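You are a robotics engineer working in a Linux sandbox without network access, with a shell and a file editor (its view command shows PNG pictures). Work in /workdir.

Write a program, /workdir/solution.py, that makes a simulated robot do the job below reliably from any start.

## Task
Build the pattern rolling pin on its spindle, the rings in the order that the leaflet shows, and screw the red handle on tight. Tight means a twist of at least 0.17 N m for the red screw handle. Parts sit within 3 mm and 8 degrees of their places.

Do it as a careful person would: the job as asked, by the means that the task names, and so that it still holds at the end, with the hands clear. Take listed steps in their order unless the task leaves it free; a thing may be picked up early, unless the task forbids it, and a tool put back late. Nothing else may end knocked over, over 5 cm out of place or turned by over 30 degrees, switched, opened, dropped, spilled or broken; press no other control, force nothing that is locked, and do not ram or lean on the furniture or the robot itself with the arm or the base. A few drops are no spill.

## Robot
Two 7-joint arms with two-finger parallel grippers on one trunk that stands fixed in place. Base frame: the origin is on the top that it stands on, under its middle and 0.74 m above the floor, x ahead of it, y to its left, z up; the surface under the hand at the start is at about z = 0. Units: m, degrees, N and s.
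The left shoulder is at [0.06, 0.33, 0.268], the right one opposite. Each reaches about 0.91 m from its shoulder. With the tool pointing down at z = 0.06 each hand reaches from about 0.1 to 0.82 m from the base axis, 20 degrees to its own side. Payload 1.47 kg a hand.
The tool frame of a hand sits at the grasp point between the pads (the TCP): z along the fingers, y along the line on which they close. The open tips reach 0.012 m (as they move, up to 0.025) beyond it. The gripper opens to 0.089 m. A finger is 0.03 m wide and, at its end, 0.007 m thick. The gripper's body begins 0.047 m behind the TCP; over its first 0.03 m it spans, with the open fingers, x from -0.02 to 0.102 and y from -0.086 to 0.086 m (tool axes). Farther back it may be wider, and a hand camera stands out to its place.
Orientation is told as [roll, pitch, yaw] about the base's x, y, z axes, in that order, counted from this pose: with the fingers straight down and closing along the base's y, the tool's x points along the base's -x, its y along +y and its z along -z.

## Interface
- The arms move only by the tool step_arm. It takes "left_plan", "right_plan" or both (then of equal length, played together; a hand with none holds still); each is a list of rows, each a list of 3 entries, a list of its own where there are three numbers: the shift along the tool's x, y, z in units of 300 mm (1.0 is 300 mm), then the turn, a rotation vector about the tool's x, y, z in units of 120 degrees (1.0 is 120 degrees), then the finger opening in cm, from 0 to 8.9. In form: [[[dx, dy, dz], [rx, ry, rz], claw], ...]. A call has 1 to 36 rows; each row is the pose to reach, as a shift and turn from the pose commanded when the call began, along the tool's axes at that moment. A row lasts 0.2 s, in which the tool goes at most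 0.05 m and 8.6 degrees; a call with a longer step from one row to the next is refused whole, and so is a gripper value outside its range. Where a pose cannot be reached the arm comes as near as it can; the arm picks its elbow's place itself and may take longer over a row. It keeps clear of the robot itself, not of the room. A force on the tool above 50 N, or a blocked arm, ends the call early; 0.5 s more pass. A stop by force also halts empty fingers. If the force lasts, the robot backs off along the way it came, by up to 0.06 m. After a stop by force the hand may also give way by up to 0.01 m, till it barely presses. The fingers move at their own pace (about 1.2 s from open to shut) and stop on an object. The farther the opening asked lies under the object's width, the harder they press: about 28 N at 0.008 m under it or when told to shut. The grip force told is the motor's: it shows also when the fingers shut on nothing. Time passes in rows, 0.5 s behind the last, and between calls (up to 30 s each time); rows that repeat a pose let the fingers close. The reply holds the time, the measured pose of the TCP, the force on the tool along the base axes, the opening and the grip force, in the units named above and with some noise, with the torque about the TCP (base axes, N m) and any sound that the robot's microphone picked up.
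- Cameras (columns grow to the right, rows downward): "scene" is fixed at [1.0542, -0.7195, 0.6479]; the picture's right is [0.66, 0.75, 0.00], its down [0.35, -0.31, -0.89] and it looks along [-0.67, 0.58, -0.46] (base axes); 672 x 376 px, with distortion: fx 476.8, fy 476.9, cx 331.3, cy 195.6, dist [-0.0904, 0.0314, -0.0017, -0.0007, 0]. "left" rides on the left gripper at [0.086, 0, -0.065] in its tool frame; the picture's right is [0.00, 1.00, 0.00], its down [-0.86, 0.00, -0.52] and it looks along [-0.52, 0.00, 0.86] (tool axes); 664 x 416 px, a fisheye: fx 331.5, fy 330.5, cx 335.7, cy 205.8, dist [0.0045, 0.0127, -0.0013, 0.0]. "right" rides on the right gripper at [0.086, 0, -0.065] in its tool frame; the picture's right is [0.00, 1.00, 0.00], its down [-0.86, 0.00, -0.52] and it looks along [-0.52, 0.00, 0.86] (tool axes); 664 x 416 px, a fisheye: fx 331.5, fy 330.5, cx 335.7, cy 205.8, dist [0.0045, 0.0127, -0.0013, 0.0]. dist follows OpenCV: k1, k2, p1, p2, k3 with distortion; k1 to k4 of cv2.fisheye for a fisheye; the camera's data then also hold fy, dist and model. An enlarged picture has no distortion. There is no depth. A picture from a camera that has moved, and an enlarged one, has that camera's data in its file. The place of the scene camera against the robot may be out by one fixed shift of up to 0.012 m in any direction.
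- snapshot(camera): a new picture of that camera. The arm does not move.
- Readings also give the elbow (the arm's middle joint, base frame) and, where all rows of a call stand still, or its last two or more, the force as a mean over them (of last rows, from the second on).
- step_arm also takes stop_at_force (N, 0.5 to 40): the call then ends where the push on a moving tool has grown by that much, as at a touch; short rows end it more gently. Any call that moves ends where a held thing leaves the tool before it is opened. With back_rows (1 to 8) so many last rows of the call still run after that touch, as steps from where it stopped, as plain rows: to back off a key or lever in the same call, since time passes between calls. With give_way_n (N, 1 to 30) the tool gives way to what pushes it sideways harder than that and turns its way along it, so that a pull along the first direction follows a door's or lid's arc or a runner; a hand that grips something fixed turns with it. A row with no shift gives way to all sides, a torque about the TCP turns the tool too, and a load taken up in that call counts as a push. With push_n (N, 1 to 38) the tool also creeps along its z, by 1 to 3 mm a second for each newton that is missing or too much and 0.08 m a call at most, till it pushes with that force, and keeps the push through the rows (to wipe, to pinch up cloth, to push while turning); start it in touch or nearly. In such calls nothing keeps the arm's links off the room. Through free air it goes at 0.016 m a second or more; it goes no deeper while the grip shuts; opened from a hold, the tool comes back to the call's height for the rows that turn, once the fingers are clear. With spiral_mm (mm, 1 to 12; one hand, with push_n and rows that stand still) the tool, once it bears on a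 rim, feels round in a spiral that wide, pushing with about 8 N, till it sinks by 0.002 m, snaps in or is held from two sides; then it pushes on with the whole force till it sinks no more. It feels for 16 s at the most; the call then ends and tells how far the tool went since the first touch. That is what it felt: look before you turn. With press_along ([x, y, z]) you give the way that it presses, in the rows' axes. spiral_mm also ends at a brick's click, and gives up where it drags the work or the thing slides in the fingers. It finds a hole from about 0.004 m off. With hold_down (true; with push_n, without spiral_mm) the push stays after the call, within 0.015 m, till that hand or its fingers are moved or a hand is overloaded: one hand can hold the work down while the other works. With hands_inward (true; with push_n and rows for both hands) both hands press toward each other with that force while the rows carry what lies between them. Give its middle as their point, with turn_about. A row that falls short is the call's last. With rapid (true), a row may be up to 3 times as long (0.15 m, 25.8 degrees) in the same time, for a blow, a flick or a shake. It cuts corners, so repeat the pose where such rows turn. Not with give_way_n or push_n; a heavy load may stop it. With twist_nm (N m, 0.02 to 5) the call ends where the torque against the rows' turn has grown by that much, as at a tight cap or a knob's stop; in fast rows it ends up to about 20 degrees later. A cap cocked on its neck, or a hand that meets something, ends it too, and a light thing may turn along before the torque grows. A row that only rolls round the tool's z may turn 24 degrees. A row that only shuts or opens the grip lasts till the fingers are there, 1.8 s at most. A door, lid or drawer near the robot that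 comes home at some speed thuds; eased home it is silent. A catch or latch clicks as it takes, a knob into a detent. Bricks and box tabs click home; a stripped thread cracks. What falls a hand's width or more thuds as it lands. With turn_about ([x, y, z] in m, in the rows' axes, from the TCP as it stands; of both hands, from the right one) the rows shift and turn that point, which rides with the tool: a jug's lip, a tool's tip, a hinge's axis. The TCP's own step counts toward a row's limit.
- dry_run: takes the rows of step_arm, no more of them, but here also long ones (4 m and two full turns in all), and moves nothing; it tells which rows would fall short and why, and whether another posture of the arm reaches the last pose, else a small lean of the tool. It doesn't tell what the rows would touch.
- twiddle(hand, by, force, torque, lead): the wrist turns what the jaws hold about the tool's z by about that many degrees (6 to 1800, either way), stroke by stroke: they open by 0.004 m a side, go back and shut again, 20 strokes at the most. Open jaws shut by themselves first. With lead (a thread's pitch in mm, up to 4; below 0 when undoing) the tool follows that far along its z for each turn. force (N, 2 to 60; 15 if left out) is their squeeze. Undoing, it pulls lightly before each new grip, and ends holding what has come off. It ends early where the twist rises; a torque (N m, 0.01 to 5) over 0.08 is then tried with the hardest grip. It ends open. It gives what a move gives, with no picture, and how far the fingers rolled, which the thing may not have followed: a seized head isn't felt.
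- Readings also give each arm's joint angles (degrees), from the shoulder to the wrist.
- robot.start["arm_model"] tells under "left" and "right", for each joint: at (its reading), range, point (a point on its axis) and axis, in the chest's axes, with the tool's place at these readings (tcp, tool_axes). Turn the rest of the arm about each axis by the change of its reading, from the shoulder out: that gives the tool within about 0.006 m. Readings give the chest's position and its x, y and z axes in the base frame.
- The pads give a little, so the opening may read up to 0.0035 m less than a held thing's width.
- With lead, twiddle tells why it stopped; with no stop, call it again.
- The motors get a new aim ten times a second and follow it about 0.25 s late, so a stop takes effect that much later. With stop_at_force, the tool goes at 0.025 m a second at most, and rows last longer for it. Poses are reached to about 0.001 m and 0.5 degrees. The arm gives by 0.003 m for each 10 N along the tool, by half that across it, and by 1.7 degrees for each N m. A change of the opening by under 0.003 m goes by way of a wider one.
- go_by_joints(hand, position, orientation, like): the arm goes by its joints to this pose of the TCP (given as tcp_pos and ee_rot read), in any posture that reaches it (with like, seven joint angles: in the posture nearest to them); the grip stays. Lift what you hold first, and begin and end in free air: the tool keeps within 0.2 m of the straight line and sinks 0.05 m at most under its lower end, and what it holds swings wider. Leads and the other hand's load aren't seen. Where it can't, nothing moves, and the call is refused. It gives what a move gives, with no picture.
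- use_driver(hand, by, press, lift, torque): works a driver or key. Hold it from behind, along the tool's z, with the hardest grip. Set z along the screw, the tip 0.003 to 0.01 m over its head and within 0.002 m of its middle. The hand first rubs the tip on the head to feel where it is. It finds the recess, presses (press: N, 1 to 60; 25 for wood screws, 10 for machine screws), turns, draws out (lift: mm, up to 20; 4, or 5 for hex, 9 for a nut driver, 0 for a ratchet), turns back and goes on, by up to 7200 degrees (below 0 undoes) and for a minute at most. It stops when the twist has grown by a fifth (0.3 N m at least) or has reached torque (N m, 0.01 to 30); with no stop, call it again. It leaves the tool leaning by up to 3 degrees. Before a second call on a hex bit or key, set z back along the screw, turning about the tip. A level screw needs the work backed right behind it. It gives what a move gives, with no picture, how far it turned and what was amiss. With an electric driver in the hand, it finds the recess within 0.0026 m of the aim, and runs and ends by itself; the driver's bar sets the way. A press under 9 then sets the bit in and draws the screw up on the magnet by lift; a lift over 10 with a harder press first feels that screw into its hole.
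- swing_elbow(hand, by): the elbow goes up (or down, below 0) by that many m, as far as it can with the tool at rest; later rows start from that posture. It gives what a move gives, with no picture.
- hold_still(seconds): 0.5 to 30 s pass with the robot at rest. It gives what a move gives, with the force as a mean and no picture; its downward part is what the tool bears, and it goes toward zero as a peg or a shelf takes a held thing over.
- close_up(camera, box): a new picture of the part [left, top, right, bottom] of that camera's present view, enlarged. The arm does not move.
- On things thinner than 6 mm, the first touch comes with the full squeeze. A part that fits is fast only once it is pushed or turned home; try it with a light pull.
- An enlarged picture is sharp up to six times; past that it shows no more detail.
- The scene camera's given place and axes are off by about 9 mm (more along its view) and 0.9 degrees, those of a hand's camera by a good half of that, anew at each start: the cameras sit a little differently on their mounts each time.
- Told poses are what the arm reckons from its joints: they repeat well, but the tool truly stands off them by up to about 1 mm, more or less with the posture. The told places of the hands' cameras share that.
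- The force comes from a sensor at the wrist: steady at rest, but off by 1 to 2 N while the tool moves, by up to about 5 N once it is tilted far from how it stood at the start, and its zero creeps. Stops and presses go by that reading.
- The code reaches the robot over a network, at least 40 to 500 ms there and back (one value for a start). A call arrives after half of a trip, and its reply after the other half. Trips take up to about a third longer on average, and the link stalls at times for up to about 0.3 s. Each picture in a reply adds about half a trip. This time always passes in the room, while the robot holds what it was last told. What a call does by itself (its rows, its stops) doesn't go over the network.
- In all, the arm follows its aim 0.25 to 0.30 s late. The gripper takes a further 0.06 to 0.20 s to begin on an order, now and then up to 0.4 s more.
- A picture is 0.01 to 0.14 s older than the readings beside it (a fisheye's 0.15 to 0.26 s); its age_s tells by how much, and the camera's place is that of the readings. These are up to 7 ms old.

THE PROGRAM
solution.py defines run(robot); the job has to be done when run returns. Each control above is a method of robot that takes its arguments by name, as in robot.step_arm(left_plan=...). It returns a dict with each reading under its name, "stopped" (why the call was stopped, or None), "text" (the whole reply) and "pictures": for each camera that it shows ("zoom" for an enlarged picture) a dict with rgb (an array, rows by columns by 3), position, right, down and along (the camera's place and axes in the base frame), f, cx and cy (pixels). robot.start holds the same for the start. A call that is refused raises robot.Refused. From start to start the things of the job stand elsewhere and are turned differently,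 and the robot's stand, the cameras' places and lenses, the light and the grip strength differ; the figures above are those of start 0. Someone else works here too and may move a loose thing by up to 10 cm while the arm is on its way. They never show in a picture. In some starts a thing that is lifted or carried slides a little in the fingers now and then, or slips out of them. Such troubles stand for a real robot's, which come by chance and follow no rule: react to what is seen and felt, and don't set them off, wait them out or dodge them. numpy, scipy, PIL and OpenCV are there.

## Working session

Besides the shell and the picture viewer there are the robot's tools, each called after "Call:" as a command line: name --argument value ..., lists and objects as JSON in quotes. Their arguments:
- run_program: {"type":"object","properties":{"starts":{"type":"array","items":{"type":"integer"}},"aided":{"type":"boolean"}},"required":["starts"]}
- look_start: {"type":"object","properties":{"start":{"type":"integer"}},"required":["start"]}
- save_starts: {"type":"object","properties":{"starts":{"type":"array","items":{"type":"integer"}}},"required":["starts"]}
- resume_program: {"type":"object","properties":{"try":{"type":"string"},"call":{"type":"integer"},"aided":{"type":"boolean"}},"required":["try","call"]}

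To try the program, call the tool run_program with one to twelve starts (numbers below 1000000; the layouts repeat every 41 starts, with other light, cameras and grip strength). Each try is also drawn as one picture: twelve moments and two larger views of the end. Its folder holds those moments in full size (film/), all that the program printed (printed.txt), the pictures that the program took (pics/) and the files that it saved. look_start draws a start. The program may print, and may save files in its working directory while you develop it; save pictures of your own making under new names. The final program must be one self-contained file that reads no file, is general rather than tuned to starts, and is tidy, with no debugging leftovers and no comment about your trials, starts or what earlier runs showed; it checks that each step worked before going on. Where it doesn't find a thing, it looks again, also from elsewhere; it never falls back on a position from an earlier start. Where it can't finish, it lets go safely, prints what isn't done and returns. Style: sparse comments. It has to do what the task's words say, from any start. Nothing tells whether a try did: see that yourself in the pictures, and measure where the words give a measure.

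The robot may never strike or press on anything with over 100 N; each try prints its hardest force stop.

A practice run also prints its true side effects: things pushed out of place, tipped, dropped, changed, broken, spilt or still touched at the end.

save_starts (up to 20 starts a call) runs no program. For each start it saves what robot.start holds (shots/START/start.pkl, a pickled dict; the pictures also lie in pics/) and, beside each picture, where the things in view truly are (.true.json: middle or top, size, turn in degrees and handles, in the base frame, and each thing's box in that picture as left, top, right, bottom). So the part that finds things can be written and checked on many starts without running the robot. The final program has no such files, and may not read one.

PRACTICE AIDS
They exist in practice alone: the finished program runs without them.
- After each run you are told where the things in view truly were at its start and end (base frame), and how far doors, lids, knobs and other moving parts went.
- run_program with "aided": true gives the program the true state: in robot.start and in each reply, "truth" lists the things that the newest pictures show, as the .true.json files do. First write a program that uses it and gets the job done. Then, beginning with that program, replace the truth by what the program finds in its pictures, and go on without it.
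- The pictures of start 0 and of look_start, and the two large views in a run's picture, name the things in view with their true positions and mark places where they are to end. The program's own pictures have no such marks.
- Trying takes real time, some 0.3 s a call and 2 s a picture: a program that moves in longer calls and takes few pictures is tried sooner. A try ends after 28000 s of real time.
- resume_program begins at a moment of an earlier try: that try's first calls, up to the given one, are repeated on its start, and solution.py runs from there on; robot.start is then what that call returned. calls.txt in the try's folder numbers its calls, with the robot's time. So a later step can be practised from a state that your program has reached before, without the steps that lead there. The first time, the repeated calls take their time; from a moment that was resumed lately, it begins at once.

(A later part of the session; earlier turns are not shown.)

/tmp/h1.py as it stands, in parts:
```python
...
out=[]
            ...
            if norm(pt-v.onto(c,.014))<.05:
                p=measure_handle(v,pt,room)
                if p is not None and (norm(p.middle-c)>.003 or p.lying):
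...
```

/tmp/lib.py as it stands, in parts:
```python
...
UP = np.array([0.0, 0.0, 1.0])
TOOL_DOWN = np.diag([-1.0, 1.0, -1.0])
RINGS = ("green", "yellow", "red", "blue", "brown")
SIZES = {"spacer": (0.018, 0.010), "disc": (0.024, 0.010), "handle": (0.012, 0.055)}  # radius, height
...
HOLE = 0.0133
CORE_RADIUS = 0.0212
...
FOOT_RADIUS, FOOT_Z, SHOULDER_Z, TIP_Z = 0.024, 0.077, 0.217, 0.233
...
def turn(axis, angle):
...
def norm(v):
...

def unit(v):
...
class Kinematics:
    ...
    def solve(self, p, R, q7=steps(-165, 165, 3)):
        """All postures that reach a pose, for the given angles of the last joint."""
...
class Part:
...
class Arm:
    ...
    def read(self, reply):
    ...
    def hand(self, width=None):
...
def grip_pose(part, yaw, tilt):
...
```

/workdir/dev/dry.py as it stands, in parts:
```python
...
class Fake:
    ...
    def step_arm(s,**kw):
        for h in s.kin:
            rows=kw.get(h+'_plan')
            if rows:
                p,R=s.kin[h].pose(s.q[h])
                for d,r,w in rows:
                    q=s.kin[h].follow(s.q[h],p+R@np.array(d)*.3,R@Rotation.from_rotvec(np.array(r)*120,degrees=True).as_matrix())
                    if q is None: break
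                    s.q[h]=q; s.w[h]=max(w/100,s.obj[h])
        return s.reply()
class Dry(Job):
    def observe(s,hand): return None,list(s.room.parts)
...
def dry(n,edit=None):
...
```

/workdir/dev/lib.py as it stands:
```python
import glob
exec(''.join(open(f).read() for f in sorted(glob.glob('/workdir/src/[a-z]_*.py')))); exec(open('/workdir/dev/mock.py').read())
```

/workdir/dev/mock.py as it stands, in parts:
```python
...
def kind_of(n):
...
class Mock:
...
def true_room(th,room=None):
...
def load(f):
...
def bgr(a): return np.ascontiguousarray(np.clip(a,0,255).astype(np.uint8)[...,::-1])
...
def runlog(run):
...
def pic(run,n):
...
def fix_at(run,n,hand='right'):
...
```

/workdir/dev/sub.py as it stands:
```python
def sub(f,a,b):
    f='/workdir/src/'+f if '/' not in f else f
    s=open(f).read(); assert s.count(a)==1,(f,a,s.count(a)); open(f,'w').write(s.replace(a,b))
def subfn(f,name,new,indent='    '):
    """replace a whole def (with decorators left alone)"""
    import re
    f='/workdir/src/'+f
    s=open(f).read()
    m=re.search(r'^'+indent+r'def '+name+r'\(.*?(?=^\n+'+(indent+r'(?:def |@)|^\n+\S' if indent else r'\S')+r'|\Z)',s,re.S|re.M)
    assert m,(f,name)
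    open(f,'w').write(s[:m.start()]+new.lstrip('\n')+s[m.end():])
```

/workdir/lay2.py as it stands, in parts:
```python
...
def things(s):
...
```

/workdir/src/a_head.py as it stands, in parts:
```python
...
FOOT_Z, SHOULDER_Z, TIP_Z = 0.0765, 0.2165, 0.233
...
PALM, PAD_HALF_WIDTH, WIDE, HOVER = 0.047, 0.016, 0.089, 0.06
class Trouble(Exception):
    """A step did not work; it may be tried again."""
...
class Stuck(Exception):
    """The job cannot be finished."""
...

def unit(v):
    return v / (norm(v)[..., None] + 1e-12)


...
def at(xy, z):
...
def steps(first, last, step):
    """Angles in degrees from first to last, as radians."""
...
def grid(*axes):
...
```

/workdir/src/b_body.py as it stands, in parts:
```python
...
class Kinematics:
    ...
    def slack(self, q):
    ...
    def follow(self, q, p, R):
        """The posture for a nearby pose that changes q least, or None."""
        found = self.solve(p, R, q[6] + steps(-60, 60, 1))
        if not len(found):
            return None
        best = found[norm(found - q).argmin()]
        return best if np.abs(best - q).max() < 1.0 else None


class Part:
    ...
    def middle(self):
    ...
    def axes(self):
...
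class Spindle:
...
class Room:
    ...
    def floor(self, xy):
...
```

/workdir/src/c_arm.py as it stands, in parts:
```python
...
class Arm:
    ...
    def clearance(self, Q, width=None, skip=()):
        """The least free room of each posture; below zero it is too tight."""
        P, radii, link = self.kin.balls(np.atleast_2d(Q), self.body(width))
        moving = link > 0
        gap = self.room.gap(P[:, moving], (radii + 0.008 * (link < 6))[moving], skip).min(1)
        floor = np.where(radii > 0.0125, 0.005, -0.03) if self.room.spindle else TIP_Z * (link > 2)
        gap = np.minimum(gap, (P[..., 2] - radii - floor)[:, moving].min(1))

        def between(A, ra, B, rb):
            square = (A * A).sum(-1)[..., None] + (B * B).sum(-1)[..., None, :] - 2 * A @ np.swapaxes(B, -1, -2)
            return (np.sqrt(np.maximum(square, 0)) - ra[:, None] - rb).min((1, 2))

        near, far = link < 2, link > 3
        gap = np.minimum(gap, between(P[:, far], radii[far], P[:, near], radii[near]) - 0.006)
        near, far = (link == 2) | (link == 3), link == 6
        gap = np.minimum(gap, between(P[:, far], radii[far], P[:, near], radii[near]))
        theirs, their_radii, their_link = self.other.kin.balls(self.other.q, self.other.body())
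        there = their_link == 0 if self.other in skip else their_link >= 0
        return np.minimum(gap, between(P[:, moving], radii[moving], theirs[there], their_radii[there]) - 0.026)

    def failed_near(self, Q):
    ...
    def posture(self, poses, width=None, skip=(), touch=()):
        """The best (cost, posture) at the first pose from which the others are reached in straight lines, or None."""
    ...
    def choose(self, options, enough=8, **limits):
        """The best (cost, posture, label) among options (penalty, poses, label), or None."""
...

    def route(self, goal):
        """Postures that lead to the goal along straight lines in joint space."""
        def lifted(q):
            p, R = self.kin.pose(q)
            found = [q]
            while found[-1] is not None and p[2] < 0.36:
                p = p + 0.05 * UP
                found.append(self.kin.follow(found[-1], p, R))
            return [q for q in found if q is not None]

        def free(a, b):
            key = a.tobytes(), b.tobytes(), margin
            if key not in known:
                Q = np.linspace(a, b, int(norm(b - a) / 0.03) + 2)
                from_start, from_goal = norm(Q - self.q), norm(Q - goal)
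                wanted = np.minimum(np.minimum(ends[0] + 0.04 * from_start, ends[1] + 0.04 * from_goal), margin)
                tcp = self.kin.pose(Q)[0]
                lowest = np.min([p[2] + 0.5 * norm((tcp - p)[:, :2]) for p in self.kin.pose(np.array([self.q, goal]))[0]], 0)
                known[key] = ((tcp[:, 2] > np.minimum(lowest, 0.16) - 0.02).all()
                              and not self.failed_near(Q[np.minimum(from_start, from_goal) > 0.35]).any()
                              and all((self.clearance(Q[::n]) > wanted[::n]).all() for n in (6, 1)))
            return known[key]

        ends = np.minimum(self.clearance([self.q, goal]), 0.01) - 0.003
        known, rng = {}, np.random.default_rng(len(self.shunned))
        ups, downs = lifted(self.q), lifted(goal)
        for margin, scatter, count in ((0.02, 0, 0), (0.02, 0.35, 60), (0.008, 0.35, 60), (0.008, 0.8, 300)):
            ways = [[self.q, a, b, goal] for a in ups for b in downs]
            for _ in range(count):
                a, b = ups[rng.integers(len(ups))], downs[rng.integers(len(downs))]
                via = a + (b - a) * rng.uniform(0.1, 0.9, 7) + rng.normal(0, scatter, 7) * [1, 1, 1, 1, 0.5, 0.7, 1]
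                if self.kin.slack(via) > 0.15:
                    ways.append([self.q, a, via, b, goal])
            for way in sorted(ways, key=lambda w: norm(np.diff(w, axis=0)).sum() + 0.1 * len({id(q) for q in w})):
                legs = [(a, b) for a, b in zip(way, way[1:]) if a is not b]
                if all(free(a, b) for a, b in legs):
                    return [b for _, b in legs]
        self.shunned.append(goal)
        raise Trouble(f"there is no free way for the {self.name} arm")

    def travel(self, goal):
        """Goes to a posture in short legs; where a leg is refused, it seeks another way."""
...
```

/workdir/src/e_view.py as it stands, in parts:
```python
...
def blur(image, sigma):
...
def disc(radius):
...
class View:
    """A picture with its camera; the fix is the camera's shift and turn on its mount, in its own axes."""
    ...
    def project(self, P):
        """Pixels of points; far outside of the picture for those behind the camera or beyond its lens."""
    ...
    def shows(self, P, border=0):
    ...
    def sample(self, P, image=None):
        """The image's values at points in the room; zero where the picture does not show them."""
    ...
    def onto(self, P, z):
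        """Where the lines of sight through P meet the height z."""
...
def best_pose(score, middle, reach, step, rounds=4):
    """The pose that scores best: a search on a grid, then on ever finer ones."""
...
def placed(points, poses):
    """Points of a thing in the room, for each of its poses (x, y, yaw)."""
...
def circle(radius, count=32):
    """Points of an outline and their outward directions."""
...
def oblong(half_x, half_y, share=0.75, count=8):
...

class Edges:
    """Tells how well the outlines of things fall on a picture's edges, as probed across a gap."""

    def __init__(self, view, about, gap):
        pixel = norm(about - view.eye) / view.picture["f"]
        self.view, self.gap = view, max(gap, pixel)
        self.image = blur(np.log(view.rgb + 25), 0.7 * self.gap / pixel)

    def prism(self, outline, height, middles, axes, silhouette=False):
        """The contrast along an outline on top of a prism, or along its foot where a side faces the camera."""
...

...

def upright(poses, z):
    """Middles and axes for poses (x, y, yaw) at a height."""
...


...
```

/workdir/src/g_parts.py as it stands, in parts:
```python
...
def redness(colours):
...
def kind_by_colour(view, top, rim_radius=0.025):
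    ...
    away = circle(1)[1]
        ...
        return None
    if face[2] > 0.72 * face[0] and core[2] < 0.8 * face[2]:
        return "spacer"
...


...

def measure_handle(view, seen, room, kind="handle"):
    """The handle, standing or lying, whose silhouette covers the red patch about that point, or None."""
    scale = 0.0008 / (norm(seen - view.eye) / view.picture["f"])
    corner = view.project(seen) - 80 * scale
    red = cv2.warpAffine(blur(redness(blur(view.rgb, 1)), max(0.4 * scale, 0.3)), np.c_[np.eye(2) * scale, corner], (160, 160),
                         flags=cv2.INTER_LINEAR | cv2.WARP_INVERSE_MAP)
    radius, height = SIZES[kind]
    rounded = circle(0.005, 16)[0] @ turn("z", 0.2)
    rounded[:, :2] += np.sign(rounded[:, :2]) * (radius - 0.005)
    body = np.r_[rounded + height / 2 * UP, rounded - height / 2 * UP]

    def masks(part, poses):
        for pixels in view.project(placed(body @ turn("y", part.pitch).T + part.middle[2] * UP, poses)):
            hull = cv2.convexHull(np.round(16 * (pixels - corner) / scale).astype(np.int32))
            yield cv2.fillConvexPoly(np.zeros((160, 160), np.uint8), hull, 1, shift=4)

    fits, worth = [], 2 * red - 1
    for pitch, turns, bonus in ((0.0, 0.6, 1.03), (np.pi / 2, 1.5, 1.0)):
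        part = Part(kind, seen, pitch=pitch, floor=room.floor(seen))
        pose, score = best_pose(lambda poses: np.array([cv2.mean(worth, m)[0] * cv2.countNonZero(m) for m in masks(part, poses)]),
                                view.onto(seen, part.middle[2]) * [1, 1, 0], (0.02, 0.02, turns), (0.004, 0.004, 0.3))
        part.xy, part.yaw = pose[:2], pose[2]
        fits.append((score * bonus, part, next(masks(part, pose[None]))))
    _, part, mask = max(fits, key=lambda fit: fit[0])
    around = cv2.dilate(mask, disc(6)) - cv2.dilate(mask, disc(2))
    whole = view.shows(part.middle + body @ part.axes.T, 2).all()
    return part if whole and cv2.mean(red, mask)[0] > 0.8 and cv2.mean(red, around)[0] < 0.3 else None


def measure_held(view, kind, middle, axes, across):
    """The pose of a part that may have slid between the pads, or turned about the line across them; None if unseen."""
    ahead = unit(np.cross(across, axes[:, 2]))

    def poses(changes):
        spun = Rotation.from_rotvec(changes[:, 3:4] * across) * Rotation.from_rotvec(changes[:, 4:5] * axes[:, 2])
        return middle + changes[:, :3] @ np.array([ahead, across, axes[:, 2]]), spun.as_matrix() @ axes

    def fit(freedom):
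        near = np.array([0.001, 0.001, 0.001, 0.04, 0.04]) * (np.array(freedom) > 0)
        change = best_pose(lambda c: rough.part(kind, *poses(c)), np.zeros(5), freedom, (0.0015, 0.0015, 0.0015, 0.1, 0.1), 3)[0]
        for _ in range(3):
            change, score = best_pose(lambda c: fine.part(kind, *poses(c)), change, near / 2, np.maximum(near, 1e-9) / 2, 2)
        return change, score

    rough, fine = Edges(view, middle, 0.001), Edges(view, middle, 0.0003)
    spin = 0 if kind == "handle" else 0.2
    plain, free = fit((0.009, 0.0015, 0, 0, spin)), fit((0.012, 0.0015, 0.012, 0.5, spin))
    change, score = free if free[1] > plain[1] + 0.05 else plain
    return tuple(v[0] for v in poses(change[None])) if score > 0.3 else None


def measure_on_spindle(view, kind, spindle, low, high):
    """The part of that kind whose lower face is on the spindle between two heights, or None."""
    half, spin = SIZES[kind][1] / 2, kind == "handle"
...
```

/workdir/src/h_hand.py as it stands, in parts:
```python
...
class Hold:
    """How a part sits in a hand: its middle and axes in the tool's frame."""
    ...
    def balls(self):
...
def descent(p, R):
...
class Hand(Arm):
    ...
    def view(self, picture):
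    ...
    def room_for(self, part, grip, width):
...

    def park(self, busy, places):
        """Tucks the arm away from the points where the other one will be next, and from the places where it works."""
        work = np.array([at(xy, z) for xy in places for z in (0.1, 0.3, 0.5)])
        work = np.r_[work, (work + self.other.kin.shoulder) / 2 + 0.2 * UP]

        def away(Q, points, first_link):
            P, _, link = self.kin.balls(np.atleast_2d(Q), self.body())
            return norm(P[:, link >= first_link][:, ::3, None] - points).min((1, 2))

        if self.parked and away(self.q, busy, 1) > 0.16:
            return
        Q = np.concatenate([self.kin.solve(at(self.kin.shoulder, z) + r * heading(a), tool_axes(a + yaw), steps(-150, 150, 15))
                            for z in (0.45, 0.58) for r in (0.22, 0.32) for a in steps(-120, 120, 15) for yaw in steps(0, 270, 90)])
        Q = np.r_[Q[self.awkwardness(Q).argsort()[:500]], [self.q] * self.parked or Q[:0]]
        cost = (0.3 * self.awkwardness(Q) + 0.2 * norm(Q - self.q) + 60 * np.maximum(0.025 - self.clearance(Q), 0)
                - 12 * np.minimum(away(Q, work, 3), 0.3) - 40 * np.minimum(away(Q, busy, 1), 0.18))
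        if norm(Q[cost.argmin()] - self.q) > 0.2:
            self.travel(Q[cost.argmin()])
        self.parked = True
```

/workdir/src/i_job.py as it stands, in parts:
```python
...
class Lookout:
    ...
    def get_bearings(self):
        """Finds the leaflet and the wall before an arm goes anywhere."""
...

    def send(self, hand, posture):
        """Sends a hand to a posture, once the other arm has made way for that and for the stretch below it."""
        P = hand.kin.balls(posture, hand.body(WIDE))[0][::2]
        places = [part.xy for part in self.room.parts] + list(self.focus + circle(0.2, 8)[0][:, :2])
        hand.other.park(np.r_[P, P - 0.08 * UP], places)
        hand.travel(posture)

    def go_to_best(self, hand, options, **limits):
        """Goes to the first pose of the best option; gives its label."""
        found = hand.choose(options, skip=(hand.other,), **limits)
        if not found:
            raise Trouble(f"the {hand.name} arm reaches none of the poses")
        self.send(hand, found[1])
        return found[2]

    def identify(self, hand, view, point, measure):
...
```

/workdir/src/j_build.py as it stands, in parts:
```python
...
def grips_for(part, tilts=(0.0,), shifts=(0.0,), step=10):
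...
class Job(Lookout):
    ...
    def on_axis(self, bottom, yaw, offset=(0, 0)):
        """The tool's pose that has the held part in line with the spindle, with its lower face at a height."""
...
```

View /workdir/pics/m.png

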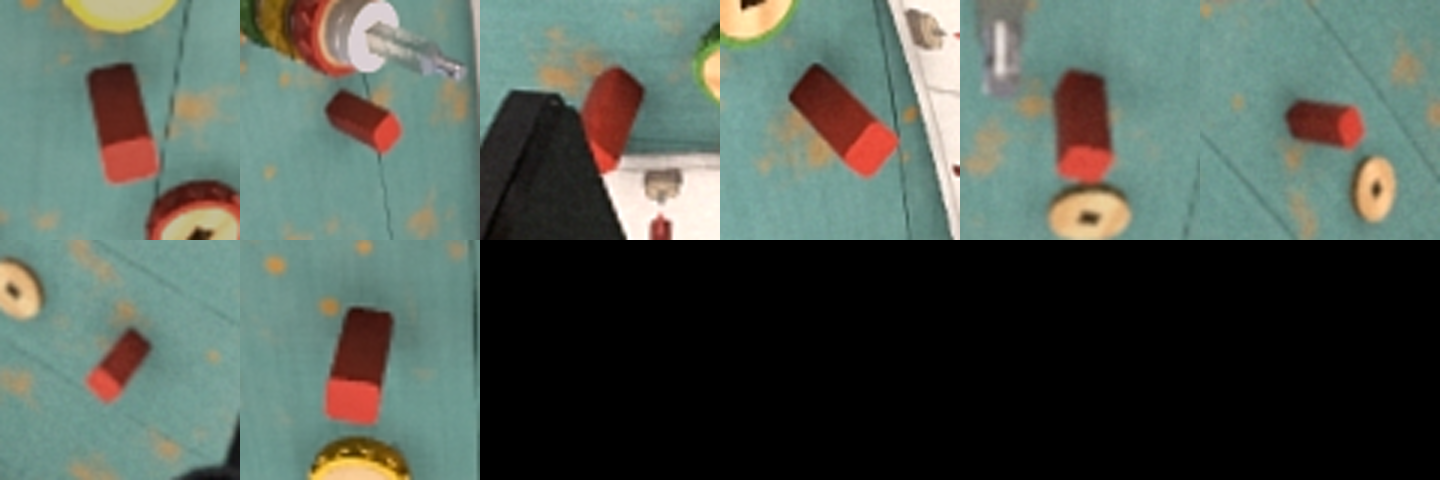

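```bash
cd /workdir && python3 - <<'E'
exec(open('dev/sub.py').read())
sub('g_parts.py','if face[2] > 0.72 * face[0] and core[2] < 0.8 * face[2]:','if face[2] > 0.72 * face[0] and norm(np.log((core + 1) / face)) > 0.3:')
subfn('g_parts.py','measure_handle','''
def measure_handle(view, seen, room, kind="handle"):
    """The handle, standing or lying, whose silhouette covers the red patch about that point, or None."""
    scale = 0.0008 / (norm(seen - view.eye) / view.picture["f"])
    corner = view.project(seen) - 80 * scale
    rgb = cv2.warpAffine(blur(view.rgb, max(0.4 * scale, 0.8)), np.c_[np.eye(2) * scale, corner], (160, 160),
                         flags=cv2.INTER_LINEAR | cv2.WARP_INVERSE_MAP)
    red, (radius, height) = redness(rgb), SIZES[kind]
    rounded = handle_outline(circle(1, 16)[1] @ turn("z", 0.2))
    body = np.r_[rounded + height / 2 * UP, rounded - height / 2 * UP]

    def mask(points):
        hull = cv2.convexHull(np.round(16 * (view.project(points) - corner) / scale).astype(np.int32))
        return cv2.fillConvexPoly(np.zeros((160, 160), np.uint8), hull, 1, shift=4)

    fits, worth = [], 2 * red - 1
    for pitch, turns in ((0.0, 0.6), (np.pi / 2, 1.5)):
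        part = Part(kind, seen, pitch=pitch, floor=room.floor(seen))
        points = body @ turn("y", pitch).T + part.middle[2] * UP
        pose, score = best_pose(lambda poses: np.array([cv2.mean(worth, m)[0] * cv2.countNonZero(m) for m in map(mask, placed(points, poses))]),
                                view.onto(seen, part.middle[2]) * [1, 1, 0], (0.02, 0.02, turns), (0.004, 0.004, 0.3))
        part.xy, part.yaw, points = pose[:2], pose[2], placed(points, pose)
        whole, top = mask(points), mask(points[points[:, 2] > points[:, 2].max() - 0.002])
        lit = (cv2.mean(rgb, top)[0] + 1) / (cv2.mean(rgb, whole)[0] + 1)
        fits.append((score * np.clip(lit, 1, 1.6) ** 0.35, part, whole, points))
    _, part, whole, points = max(fits, key=first)
    around = cv2.dilate(whole, disc(6)) - cv2.dilate(whole, disc(2))
    clear = view.shows(points, 2).all() and (rgb.max(-1)[around > 0] < 50).mean() < 0.12
    return part if clear and cv2.mean(red, whole)[0] > 0.8 and cv2.mean(red, around)[0] < 0.3 else None
''','')
subfn('g_parts.py','measure_held','''
def measure_held(view, kind, middle, axes, across):
    """The pose of a part that may have slid between the pads, or turned about the line across them; None if unseen."""
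    ahead = unit(np.cross(across, axes[:, 2]))

    def poses(changes):
        spun = Rotation.from_rotvec(changes[:, 3:4] * across) * Rotation.from_rotvec(changes[:, 4:5] * axes[:, 2])
        return middle + changes[:, :3] @ np.array([ahead, across, axes[:, 2]]), spun.as_matrix() @ axes

    def scorer(edges):
        return lambda changes: edges.part(kind, *poses(changes)) - np.abs(changes) @ [5, 0, 5, 0.3, 0]

    def fit(freedom):
        near = np.array([0.001, 0.001, 0.001, 0.04, 0.04]) * (np.array(freedom) > 0)
        change = best_pose(scorer(rough), np.zeros(5), freedom, (0.0015, 0.0015, 0.0015, 0.1, 0.1), 3)[0]
        for _ in range(3):
            change, score = best_pose(scorer(fine), change, near / 2, np.maximum(near, 1e-9) / 2, 2)
        return score - 0.015 * np.count_nonzero(freedom), change

    rough, fine = Edges(view, middle, 0.001), Edges(view, middle, 0.0003)
    spin = 0 if kind == "handle" else 0.2
    score, change = max((fit((0.009, 0.0015, slide, tip, spin)) for slide, tip in ((0, 0), (0.015, 0), (0.015, 0.5))), key=first)
    return tuple(v[0] for v in poses(change[None])) if score > 0.2 else None
''','')
s=open('src/e_view.py').read()
a=s.index('    def prism(self'); b=s.index('def upright(')
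s=s[:a]+'''    def contrast(self, points, normals):
        inner, outer = (self.view.sample(points + s * self.gap * normals, self.image) for s in (-1, 1))
        return (np.tanh(norm(inner - outer) / 0.6) * (inner[..., 0] > 3) * (outer[..., 0] > 3)).mean(-1)

    def prism(self, outline, height, middles, axes, silhouette=False):
        """The contrast along an outline on top of a prism, or along its foot where a side faces the camera."""
        points, normals = (v @ np.swapaxes(axes, -1, -2) for v in outline)
        points = points + middles[..., None, :]
        facing = silhouette & (((self.view.eye - points) * normals).sum(-1) > 0)
        return self.contrast(points + axes[..., None, :, 2] * height * (0.5 - facing[..., None]), normals)

    def flanks(self, middles, axes):
        """The contrast along the two long sides of the handle's silhouette."""
        radius, height = SIZES["handle"]
        sight = ((self.view.eye - middles)[..., None, :] @ axes) * [1, 1, 0]
        normals = unit(radius * unit(sight) + np.repeat([[1], [-1]], 9, 0) * np.cross(UP, sight))
        points = handle_outline(normals) + np.tile(np.linspace(-0.45, 0.45, 9), 2)[:, None] * height * UP
        return self.contrast(points @ np.swapaxes(axes, -1, -2) + middles[..., None, :], normals @ np.swapaxes(axes, -1, -2))

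    def hole(self, kind, *pose):
        return self.prism(oblong(HOLE / 2, HOLE / 2), SIZES[kind][1], *pose)

    def rim(self, kind, *pose):
        radius, height = SIZES[kind]
        if kind == "handle":
            ends = (self.prism(oblong(radius, radius, 0.55), height, *pose, silhouette) for silhouette in (False, True))
            return (sum(ends) + self.flanks(*pose)) / 3
        return self.prism(circle(CORE_RADIUS if kind in RINGS else radius), height, *pose, kind not in RINGS)

    def part(self, kind, *pose):
        return self.rim(kind, *pose) if kind == "handle" else (self.hole(kind, *pose) + self.rim(kind, *pose)) / 2


'''+s[b:]
s=s.replace('''class Edges:''','''def handle_outline(normals):
    """The points of the handle's rounded square that face in the given directions."""
    return (SIZES["handle"][0] - 0.005) * np.sign(normals) + 0.005 * normals


class Edges:''')
open('src/e_view.py','w').write(s)
E
python3 /tmp/h1.py 012_start0 015_start10 015_start11 015_start37 015_start5
cat > /tmp/h2.py <<'E'
exec(open('dev/lib.py').read())
import re
for run in sys.argv[2:]:
    L=runlog(run); errs=[]
    for l in open(f'runs/{run}/dev.txt'):
        m=re.match(r'#(\d+) \S+ hold (\w+) moved \[(.*?)\]',l)
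        if m and (sys.argv[1] in('all',m[2])):
            n=int(m[1]);k=m[2]; r=L[n-1][2]; p=np.array(r['right_tcp_pos']); R=Rotation.from_euler('xyz',r['right_ee_rot'],degrees=True).as_matrix()@TOOL_DOWN
            t=min([t for t in L[n][2]['truth'] if kind_of(t['name'])==k],key=lambda t:norm(t['centre']-p))
            v=View(pic(run,n),fix_at(run,n)); c=np.array(t['centre']); guess=np.r_[p[:2],p[2]+grip_pose(Part(k,(0,0)),0,0,0)[0][2]*-1+SIZES[k][1]/2]
            yaw=np.radians(t['yaw']); ty=np.arctan2(-R[0,1],R[1,1]); yaw=ty if k=='handle' else yaw
            t0=time.time();res=measure_held(v,k,guess,turn('z',yaw),R[:,1])
            e=(res[0]-c)*1000; tilt=np.degrees(np.arccos(res[1][2,2]))
            if k=='handle' or abs(e).max()>1.8 or tilt>1: print(run,n,k,'true slide',((c-guess)*1000).round(1),'err',e.round(1),'tilt %.1f'%tilt,t['tilt'],'%.1fs'%(time.time()-t0))
        m=re.match(r'#(\d+) \S+ stack handle \(',l)
        if m:
            n=int(m[1]);t=[t for t in L[n][2]['truth'] if 'handle' in t['name']][0];v=View(pic(run,n),fix_at(run,n))
            P=measure_on_spindle(v,'handle',Spindle(np.array(t['centre'][:2])-.0006,0),SHOULDER_Z,TIP_Z);print(run,n,'stack',P and P.floor)
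E
python3 /tmp/h2.py all 014_start0 015_start37 015_start5
```

```text
015_start11 21 [ 4.1  0.1 -0.5] False dist 0.52 h 0.38 [366. 295.]
015_start11 210 [ 3.2 -0.  -0.5] False dist 0.61 h 0.55 [516. 118.]
015_start11 217 [ 5.1  2.9 -0.5] False dist 0.79 h 0.55 [624. 127.]
015_start11 230 [  6.4  21.1 -16. ] True dist 0.76 h 0.55 [163. 315.]
015_start5 19 [ 3.5 -1.6 -0.5] False dist 0.46 h 0.39 [280. 245.]
014_start0 245 handle true slide [ 0.3 -0.5 -0.7] err [-0.1 -0.7  0.7] tilt 0.0 0 0.3s
014_start0 259 stack 0.21608333333333335
015_start37 268 handle true slide [ 0.7 -0.6 -3.1] err [-0.7  0.3  0.2] tilt 0.0 0 0.4s
015_start37 300 handle true slide [ 0.6  0.3 -0.3] err [-0.6 -0.8  0.3] tilt 0.0 0 0.4s
015_start37 330 handle true slide [ 0.3 -0.1  0.7] err [ 0.  -0.4 -0.1] tilt 0.0 0 0.3s
015_start37 359 handle true slide [ 0.2 -0.3  0.3] err [-0.9 -0.5 -0.3] tilt 0.0 0 0.3s
015_start37 373 stack 0.21625000000000003
015_start5 288 handle true slide [-1.7 -0.3  0.1] err [ 1.   0.6 -0.1] tilt 0.0 0 0.3s
015_start5 302 stack 0.2164166666666667/tmp/h2.py:13: RuntimeWarning: invalid value encountered in arccos
  e=(res[0]-c)*1000; tilt=np.degrees(np.arccos(res[1][2,2]))
```

```bash
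cd /workdir && cat > /tmp/d1.py <<'E'
src=open('/workdir/dev/dry.py').read().split("if __name__")[0]; exec(src)
old=Arm.move
def mv(s,p=None,R=None,*a,**k):
    q0=s.q; p0=s.p
    try: return old(s,p,R,*a,**k)
    except Trouble:
        print('   short',s.name,np.degrees(q0).round(),'->',np.degrees(s.q).round(),p0.round(3),s.p.round(3),p, 'slack',np.degrees(s.kin.slack(s.q)).round(1)); raise Stuck('x')
Arm.move=mv
for n in (5,21,22,25): dry(n)
print(np.degrees(Job(Mock(0)).hands[1].kin.limits).round())
E
python3 /tmp/d1.py
```

```text
5 right [ 0.4  -0.07]
   short right [ 61. -14. -30. 156. -12.  36. -60.] -> [ 57.  -2. -25. 158.  -2.  24. -67.] [ 0.337 -0.154  0.086] [ 0.337 -0.154  0.034] [ 0.337  -0.154   0.0255] slack 23.0
  STUCK x
  calls 56 cpu 4
21 right [ 0.4  -0.07]
   short right [ 29. -10.  -3. 155.  -1.  35. -84.] -> [ 39.  -2. -13. 156.  -1.  26. -84.] [ 0.362 -0.181  0.083] [ 0.362 -0.181  0.04 ] [ 0.362  -0.181   0.0232] slack 24.8
  STUCK x
  calls 10 cpu 1
22 right [ 0.4  -0.07]
  r blue [ 0.38 -0.15] c2.3 t15 s0 q5/6 [22. 40.]
   short right [ 32.  -8. -14. 153.  -3.  35. -99.] -> [  30.   -2.  -12.  154.   -1.   28. -101.] [ 0.39  -0.22   0.083] [ 0.39  -0.22   0.049] [ 0.39   -0.22    0.0232] slack 27.1
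  STUCK x
  calls 116 cpu 7
25 right [0.23 0.15]
   short right [ 63.  -8.   2. 153.   0.  35. -72.] -> [ 58.  -2.   8. 154.   1.  28. -72.] [ 0.205 -0.014  0.083] [ 0.205 -0.014  0.049] [ 0.205  -0.014   0.0232] slack 27.0
  STUCK x
  calls 9 cpu 1
[[-175.  175.]
 [-116.  118.]
 [-175.  175.]
 [  -3.  181.]
 [-175.  175.]
 [ -95.  178.]
 [-175.  175.]]
```

```bash
cd /workdir && python3 - <<'E'
exec(open('dev/sub.py').read())
sub('b_body.py','q[6] + steps(-60, 60, 1))','q[6] + np.r_[steps(-60, 60, 1), steps(-1, 1, 0.05)])')
E
cat > /tmp/d2.py <<'E'
src=open('/workdir/dev/dry.py').read().split("if __name__")[0]; exec(src)
L=runlog('015_start10')
j=Dry(Fake(10)); j.get_bearings(); true_room(things(10),j.room)
j.room.parts=[p for p in j.room.parts if p.kind not in('red','green','yellow')]; j.room.spindle.level=.1325
r=L[134][2]
for h in j.hands: h.read(r)
l,rt=j.hands
print(np.degrees(rt.q).round(),rt.p,np.degrees(rt.yaw))
rt.hold=Hold('red',(np.array([.109,.184,rt.p[2]-.014]),turn('z',1.29)),(rt.p,rt.R))
options=[(0,[j.on_axis(z,yaw) for z in (0.262,0.215,0.17)],yaw) for yaw in j.room.spindle.yaw+steps(0,270,90)]
for o in options:
    f=rt.choose([o],skip=(l,),width=.073,touch=(j.room.spindle,)); print(f and (round(f[0],2),np.degrees(f[1]).round(),rt.clearance(f[1])))
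goal=rt.choose(options,skip=(l,),width=.073,touch=(j.room.spindle,))[1]
print(rt.clearance([rt.q,goal]),rt.clearance([rt.q,goal],skip=(l,)))
q=rt.q;p=rt.p
for i in range(7):
    p=p+.05*UP;q=rt.kin.follow(q,p,rt.R);print(p,rt.clearance(q),rt.clearance(q,skip=(l,)),rt.clearance(q,skip=(l,j.room.spindle)))
E
python3 /tmp/d2.py
```

```text
[ 82.  20.   2. 116.  -1.  44. -71.] [0.1092 0.1862 0.0828] -23.499301866881478
(np.float64(0.93), array([80., 15., -9., 89.,  2., 76., 78.]), array([0.0239]))
(np.float64(0.7), array([ 78.,  16.,  -7.,  88.,   2.,  76., -12.]), array([0.0239]))
(np.float64(0.65), array([ 66.,  16.,   7.,  87.,  -2.,  77., -99.]), array([0.0239]))
(np.float64(1.66), array([118.,  25., -58.,  87.,  21.,  80., 156.]), array([0.0239]))
[0.0145 0.0239] [0.0145 0.0239]
[0.1092 0.1862 0.1328] [0.0081] [0.0142] [0.0142]
[0.1092 0.1862 0.1828] [-0.0091] [-0.0016] [-0.0016]
[0.1092 0.1862 0.2328] [0.0003] [0.007] [0.007]
[0.1092 0.1862 0.2828] [0.0234] [0.0352] [0.0352]
[0.1092 0.1862 0.3328] [0.0468] [0.0503] [0.0503]
[0.1092 0.1862 0.3828] [0.0704] [0.0713] [0.0713]
[0.1092 0.1862 0.4328] [0.0746] [0.0746] [0.0746]
```

```bash
cd /workdir && python3 - <<'E'
exec(open('dev/sub.py').read())
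sub('c_arm.py','np.minimum(gap, between(P[:, moving], radii[moving], theirs[there], their_radii[there]) - 0.026)','np.minimum(gap, 2 * (between(P[:, moving], radii[moving], theirs[there], their_radii[there]) - 0.025))')
subfn('c_arm.py','route','''
    def route(self, goal):
        """Postures that lead to the goal along straight lines in joint space."""
        def lifted(q):
            p, R = self.kin.pose(q)
            found = [q]
            while found[-1] is not None and p[2] < 0.36:
                p = p + 0.05 * UP
                found.append(self.kin.follow(found[-1], p, R))
            return [q for q in found if q is not None]

        def free(a, b):
            key = a.tobytes(), b.tobytes(), margin
            if key not in known:
                Q = np.linspace(a, b, int(norm(b - a) / 0.03) + 2)
                from_ends = norm(Q[:, None] - ends)
                wanted = np.minimum((room_at_ends + 0.04 * from_ends).min(1), margin)
                tcp = self.kin.pose(Q)[0]
                lowest = np.min([p[2] + 0.5 * norm((tcp - p)[:, :2]) for p in self.kin.pose(ends)[0]], 0)
                known[key] = ((tcp[:, 2] > np.minimum(lowest, 0.16) - 0.02).all()
                              and not self.failed_near(Q[from_ends.min(1) > 0.35]).any()
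                              and all((self.clearance(Q[::n]) > wanted[::n]).all() for n in (6, 1)))
            return known[key]

        def guesses(count):
            ups, downs = lifted(self.q), lifted(goal)
            ways = [[self.q, a, b, goal] for a in ups for b in downs]
            for _ in range(count):
                a, b = ups[rng.integers(len(ups))], downs[rng.integers(len(downs))]
                ways.append([self.q, a, scattered(a, b, 0.35), b, goal])
            return sorted(ways, key=lambda way: norm(np.diff(way, axis=0)).sum() + 0.1 * len({id(q) for q in way}))

        def scattered(a, b, scatter):
            q = a + (b - a) * rng.uniform(0, 1, 7) + rng.normal(0, scatter, 7) * [1, 1, 1, 1, 0.5, 0.7, 1]
            return np.clip(q, *(self.kin.limits + [0.15, -0.15]).T)

        def grown(count):
            """Two trees of short steps grow from the ends until they see each other."""
            trees = [[[self.q]], [[goal]]]
            for i in range(count):
                tree, aim = trees[i % 2], scattered(*ends, 0.2 + i / count)
                branch = min(tree, key=lambda b: norm(b[-1] - aim))
                q = branch[-1] + unit(aim - branch[-1]) * min(norm(aim - branch[-1]), rng.uniform(0.1, 0.7))
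                if free(branch[-1], q):
                    tree.append(branch + [q])
                    out, back = [tree[-1], min(trees[1 - i % 2], key=lambda b: norm(b[-1] - q))][::1 - 2 * (i % 2)]
                    yield out + back[::-1]

        ends, known, rng = np.array([self.q, goal]), {}, np.random.default_rng(len(self.shunned))
        room_at_ends = np.minimum(self.clearance(ends), 0.01) - 0.003
        for margin, make, count in ((0.02, guesses, 0), (0.02, guesses, 60), (0.008, guesses, 60), (0.008, grown, 1200)):
            for way in make(count):
                if all(a is b or free(a, b) for a, b in zip(way, way[1:])):
                    corners = [self.q]
                    while corners[-1] is not goal:
                        corners.append(next(q for q in way[::-1] if free(corners[-1], q)))
                    return corners[1:]
        self.shunned.append(goal)
        raise Trouble(f"there is no free way for the {self.name} arm")
''')
subfn('h_hand.py','park','''
    def park(self, busy, places):
        """Tucks the arm away from the points where the other one is busy, and from the places where it works."""
        work = np.array([at(xy, z) for xy in places for z in (0.1, 0.3, 0.5)])
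        work = np.r_[work, (work + self.other.kin.shoulder) / 2 + 0.2 * UP]

        def away(Q, points, first_link):
            P, _, link = self.kin.balls(np.atleast_2d(Q), self.body())
            return distances(P[:, link >= first_link][:, ::2], points).min((1, 2))

        if self.parked and away(self.q, busy, 1) > 0.15:
            return
        Q = grid(steps(-160, 160, 20), steps(-25, 15, 20), steps(-90, 90, 45), steps(70, 130, 30), [0], steps(60, 120, 30), self.q[6:])
        Q = np.r_[Q.reshape(-1, 7), [self.q] * self.parked or np.zeros((0, 7))]
        tcp = self.kin.pose(Q)[0] - self.kin.shoulder
        Q = Q[(tcp[:, 2] > 0.12) & (norm(tcp[:, :2]) < 0.36)]
        cost = 0.2 * norm(Q - self.q) - 12 * np.minimum(away(Q, work, 3), 0.3) - 40 * np.minimum(away(Q, busy, 1), 0.18)
        Q, cost = Q[cost.argsort()[:600]], np.sort(cost)[:600]
        best = Q[(cost + 100 * np.maximum(0.025 - self.clearance(Q), 0)).argmin()]
        if norm(best - self.q) > 0.2:
            self.travel(best)
        self.parked = True
''')
sub('a_head.py','def unit(v):','''def distances(A, B):
    square = (A * A).sum(-1)[..., None] + (B * B).sum(-1)[..., None, :] - 2 * A @ np.swapaxes(B, -1, -2)
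    return np.sqrt(np.maximum(square, 0))


def unit(v):''')
sub('c_arm.py','''            square = (A * A).sum(-1)[..., None] + (B * B).sum(-1)[..., None, :] - 2 * A @ np.swapaxes(B, -1, -2)
            return (np.sqrt(np.maximum(square, 0)) - ra[:, None] - rb).min((1, 2))''','''            return (distances(A, B) - ra[:, None] - rb).min((1, 2))''')
subfn('i_job.py','send','''
    def send(self, hand, posture):
        """Sends a hand to a posture, once the other arm has made way for that and for the stretch below it."""
        busy = hand.kin.balls(posture, hand.body(WIDE))[0][::3]
        busy = np.r_[busy, busy - 0.08 * UP]
        places = [part.xy for part in self.room.parts] + list(self.focus + circle(0.2, 8)[0][:, :2])
        if hand.other.parked:
            busy = np.r_[busy, hand.kin.balls(hand.q, hand.body())[0][::3]]
        try:
            hand.other.park(busy, places)
        except Trouble:
            hand.park(hand.other.kin.balls(hand.other.q, hand.other.body())[0][::3], [hand.other.p])
            hand.other.park(busy, places)
        hand.travel(posture)
''')
E
cat > dev/dryall.sh <<'E'
#!/bin/sh
cd /workdir
OMP_NUM_THREADS=1 python3 dev/dry.py $(seq 0 2 39) > /tmp/dry0.txt 2>&1 &
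OMP_NUM_THREADS=1 python3 dev/dry.py $(seq 1 2 39) > /tmp/dry1.txt 2>&1; wait
cat /tmp/dry0.txt /tmp/dry1.txt | uniq -c | sed 's/^ *1 //' | grep -v -E "^  calls .* cpu ([0-9]|1[0-9])$|^  [lr] .* c[0-4]\.. t(0|15|30) s0" | awk '{printf "%s%s", (/^[0-9]+ (right|left)/ ? "\n" : " |"), $0}' | tr -s ' ' | grep '|' | cut -c1-420
E
chmod +x dev/dryall.sh; timeout 570 dev/dryall.sh
```

```text
38 right [0.18 0.05] | 12 The spacer part: no hand can get at it. | STUCK the spacer part could not be fitted
5 right [ 0.4 -0.07] | 12 The disc part: the right arm falls short. | STUCK the disc part could not be fitted
11 right [ 0.5 -0.07] | 2 The red part: there is no free way for the left arm. | calls 238 cpu 24
31 right [ 0.4 -0.07] | 2 The red part: there is no free way for the left arm. | calls 216 cpu 25
```

Call:
look_start --start 38

```text
clock: 0.0
left_tcp_pos: [0.4611, 0.04, 0.3584]
left_ee_rot: [0.0, -0.1, 0.1]
left_contact_force: [0.0, 0.0, 0.0]
left_torque: [0.0, 0.0, 0.0]
left_grip_width: 0.0889
left_grip_force: 0.1
left_joint angles: [23.7, 3.7, 12.8, 91.3, -0.9, 85.0, -143.4]
left_elbow: [0.1192, 0.291, 0.5569]
right_tcp_pos: [0.3398, -0.3154, 0.3783]
right_ee_rot: [0.0, -0.1, 0.0]
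right_contact_force: [0.0, 0.0, 0.0]
right_torque: [0.0, 0.0, 0.0]
right_grip_width: 0.0889
right_grip_force: 0.1
right_joint angles: [66.9, -52.4, -34.1, 122.7, -27.1, 102.8, -142.0]
right_elbow: [0.0071, -0.5311, 0.481]
chest position: [-0.0001, 0.0001, 0.268]
chest axes: [[1.0, 0.0004, 0.0], [-0.0004, 1.0, 0.0], [0.0, 0.0, 1.0]]
pictures: runs/016_start38/pics/000_scene.png, runs/016_start38/pics/000_right.png, runs/016_start38/pics/000_left.png
```

```bash
cd /workdir && python3 - <<'E'
exec(open('dev/lib.py').read())
for t in things(38): print(t['name'],t['centre'],t['yaw'])
a=cv2.imread('shots/38/pics/000_scene.png');b=cv2.imread('shots/38/pics/000_left.png')
v=View(load('shots/38/pics/000_scene.png'));u=v.project(np.array([.08,0,.05])).astype(int);print(u)
w=View(load('shots/38/pics/000_left.png'));k=w.project(np.array([.08,0,.05])).astype(int);print(k)
def crop(a,u,r): return cv2.resize(np.pad(a,((r,r),(r,r),(0,0)))[u[1]:u[1]+2*r,u[0]:u[0]+2*r],(640,640),interpolation=cv2.INTER_CUBIC)
cv2.imwrite('pics/m.png',np.hstack([crop(a,u,90),crop(b,k,100)]))
E
cat > /tmp/d1.py <<'E'
src=open('/workdir/dev/dry.py').read().split("if __name__")[0]; exec(src)
old=Arm.move
def mv(s,p=None,R=None,*a,**k):
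    q0=s.q; p0=s.p
    try: return old(s,p,R,*a,**k)
    except Trouble:
        print('   short',s.name,np.degrees(q0).round(),'->',np.degrees(s.q).round(),p0.round(3),s.p.round(3),p, 'slack',np.degrees(s.kin.slack(s.q)).round(1)); raise Stuck('x')
Arm.move=mv
for n in (5,): dry(n)
E
python3 /tmp/d1.py
```

```text
green leaf ring [0.207, 0.198, 0.009] 93.0
white spacer [0.312, 0.19, 0.005] 81.0
yellow dot ring [0.163, -0.103, 0.009] -137.0
white spacer [0.406, 0.141, 0.005] -88.0
red diamond ring [0.046, -0.17, 0.009] 12.0
white spacer [0.057, 0.106, 0.005] -90.0
blue stripe ring [0.32, -0.124, 0.009] -61.0
white spacer [0.092, -0.008, 0.005] -94.0
brown cross ring [0.2, -0.229, 0.009] 57.0
wooden end disc [0.291, -0.015, 0.005] 63.0
red screw handle [0.358, -0.214, 0.028] -86.0
pin leaflet [0.579, -0.14, 0.133] -98.0
square spindle [0.18, 0.05, 0.123] -90.0
[294 253]
[-10000 -10000]
5 right [ 0.4  -0.07]
  r disc [0.12 0.02] c1.5 t30 s0 q5/6 [28. 59.]
   short right [  44.  -13.    4.  160.   60.   32. -114.] -> [  27.   -2.   23.  158.   74.   28. -129.] [ 0.25  -0.041  0.089] [ 0.25  -0.041  0.044] [ 0.2505 -0.0412  0.0262] slack 22.8
  STUCK x
  calls 158 cpu 8Traceback (most recent call last):
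  File "<stdin>", line 7, in <module>
  File "<stdin>", line 6, in crop
cv2.error: OpenCV(4.12.0) /io/opencv/modules/imgproc/src/resize.cpp:4208: error: (-215:Assertion failed) !ssize.empty() in function 'resize'
```

View /workdir/pics/m.png

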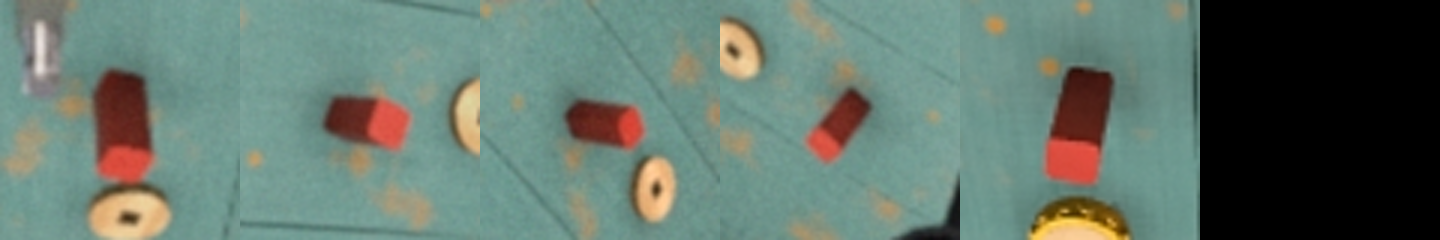

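```bash
cd /workdir && python3 - <<'E'
exec(open('dev/lib.py').read()); exec(open('dev/sub.py').read())
sub('/workdir/dev/dry.py','if q is None: break','''if q is None:
                        Q=s.kin[h].solve(p+R@np.array(d)*.3,R@Rotation.from_rotvec(np.array(r)*120,degrees=True).as_matrix())
                        if abs(s.q[h][1])>.2 or not len(Q): break
                        q=Q[norm(Q-s.q[h]).argmin()]''')
a=cv2.imread('shots/38/pics/000_scene.png')
def crop(a,u,r): return cv2.resize(np.pad(a,((r,r),(r,r),(0,0)))[u[1]:u[1]+2*r,u[0]:u[0]+2*r],(560,560),interpolation=cv2.INTER_CUBIC)
out=[crop(a,(294,253),80)]
for run,n in (('015_start5',241),('015_start10',128)):
    out.append(cv2.resize(bgr(pic(run,n)['rgb']),None,fx=560/416,fy=560/416)[:560,100:780])
cv2.imwrite('pics/m.png',np.hstack(out))
E
```

```text
(no output)
```

View /workdir/pics/m.png

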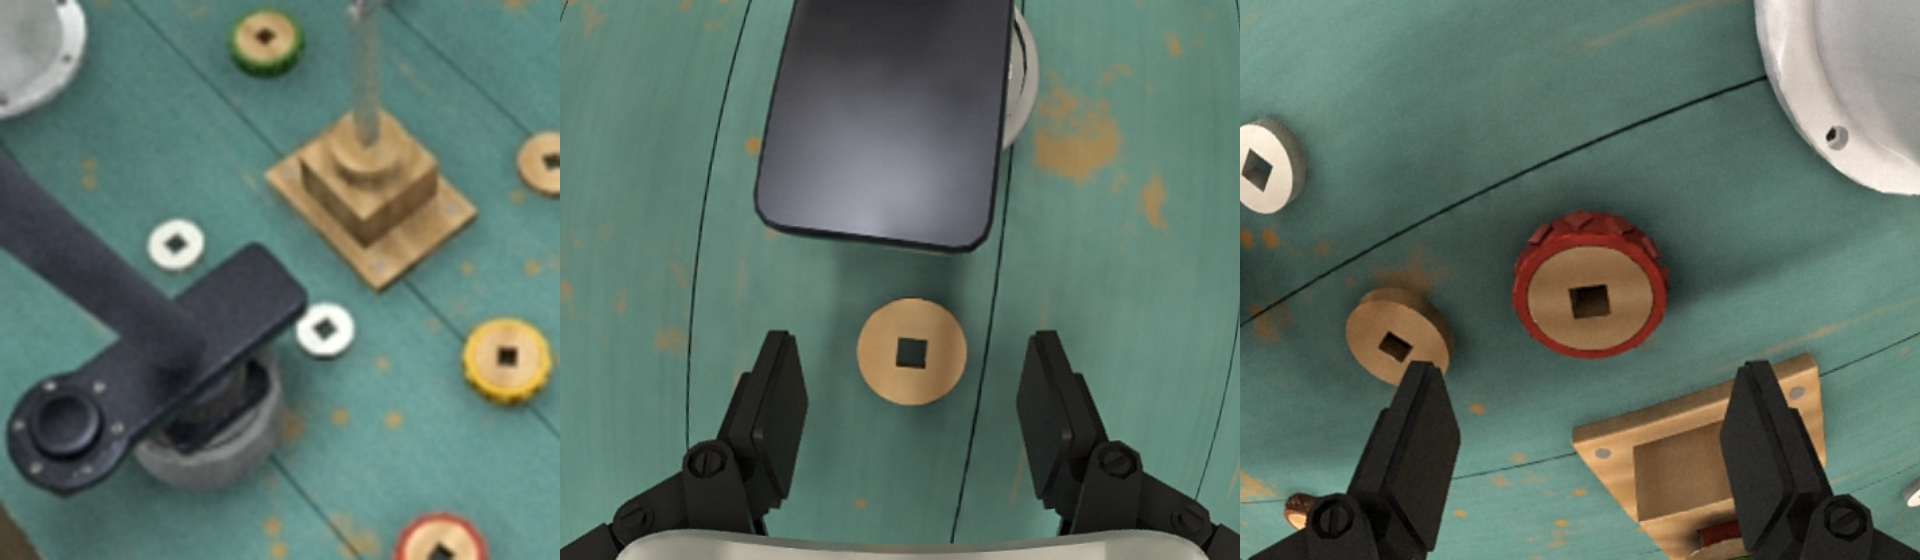

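```bash
cd /workdir && cat > /tmp/d3.py <<'E'
src=open('/workdir/dev/dry.py').read().split("if __name__")[0]; exec(src)
j=Dry(Fake(38)); j.get_bearings(); true_room(things(38),j.room)
part=[p for p in j.room.parts if norm(p.xy-[.092,-.008])<.01][0]
j.room.parts=[part]
for level in (FOOT_Z,.1785):
  j.room.spindle.level=level
  for h in j.hands:
    res=[]
    for g in grips_for(part,steps(-50,60,10),(-.007,0,.007),5):
        gap=h.room_for(part,g,.046)
        if gap>-.003: res.append((gap,g))
    res.sort(key=lambda r:-r[0])
    print(level,h.name,len(res))
    for gap,g in res[:400:25]:
        poses=descent(*grip_pose(part,*g)); Q=h.kin.solve(*poses[-1])
        c=h.clearance(Q,.046,(part,h.other)) if len(Q) else np.array([-9])
        print('  %.4f'%gap,np.degrees(g[:2]).round(),g[2],len(Q),'%.4f'%c.max(), h.posture(poses,.046,(part,h.other)) is not None) if level>.1 or h.name=='right' else 0
E
python3 /tmp/d3.py
```

```text
0.0765 left 20
0.0765 right 20
  0.0021 [176. -20.] -0.007 131 0.0021 True
0.1785 left 9
  -0.0005 [166. -10.] -0.007 124 -0.0005 False
0.1785 right 9
  -0.0005 [166. -10.] -0.007 145 -0.0005 False
```

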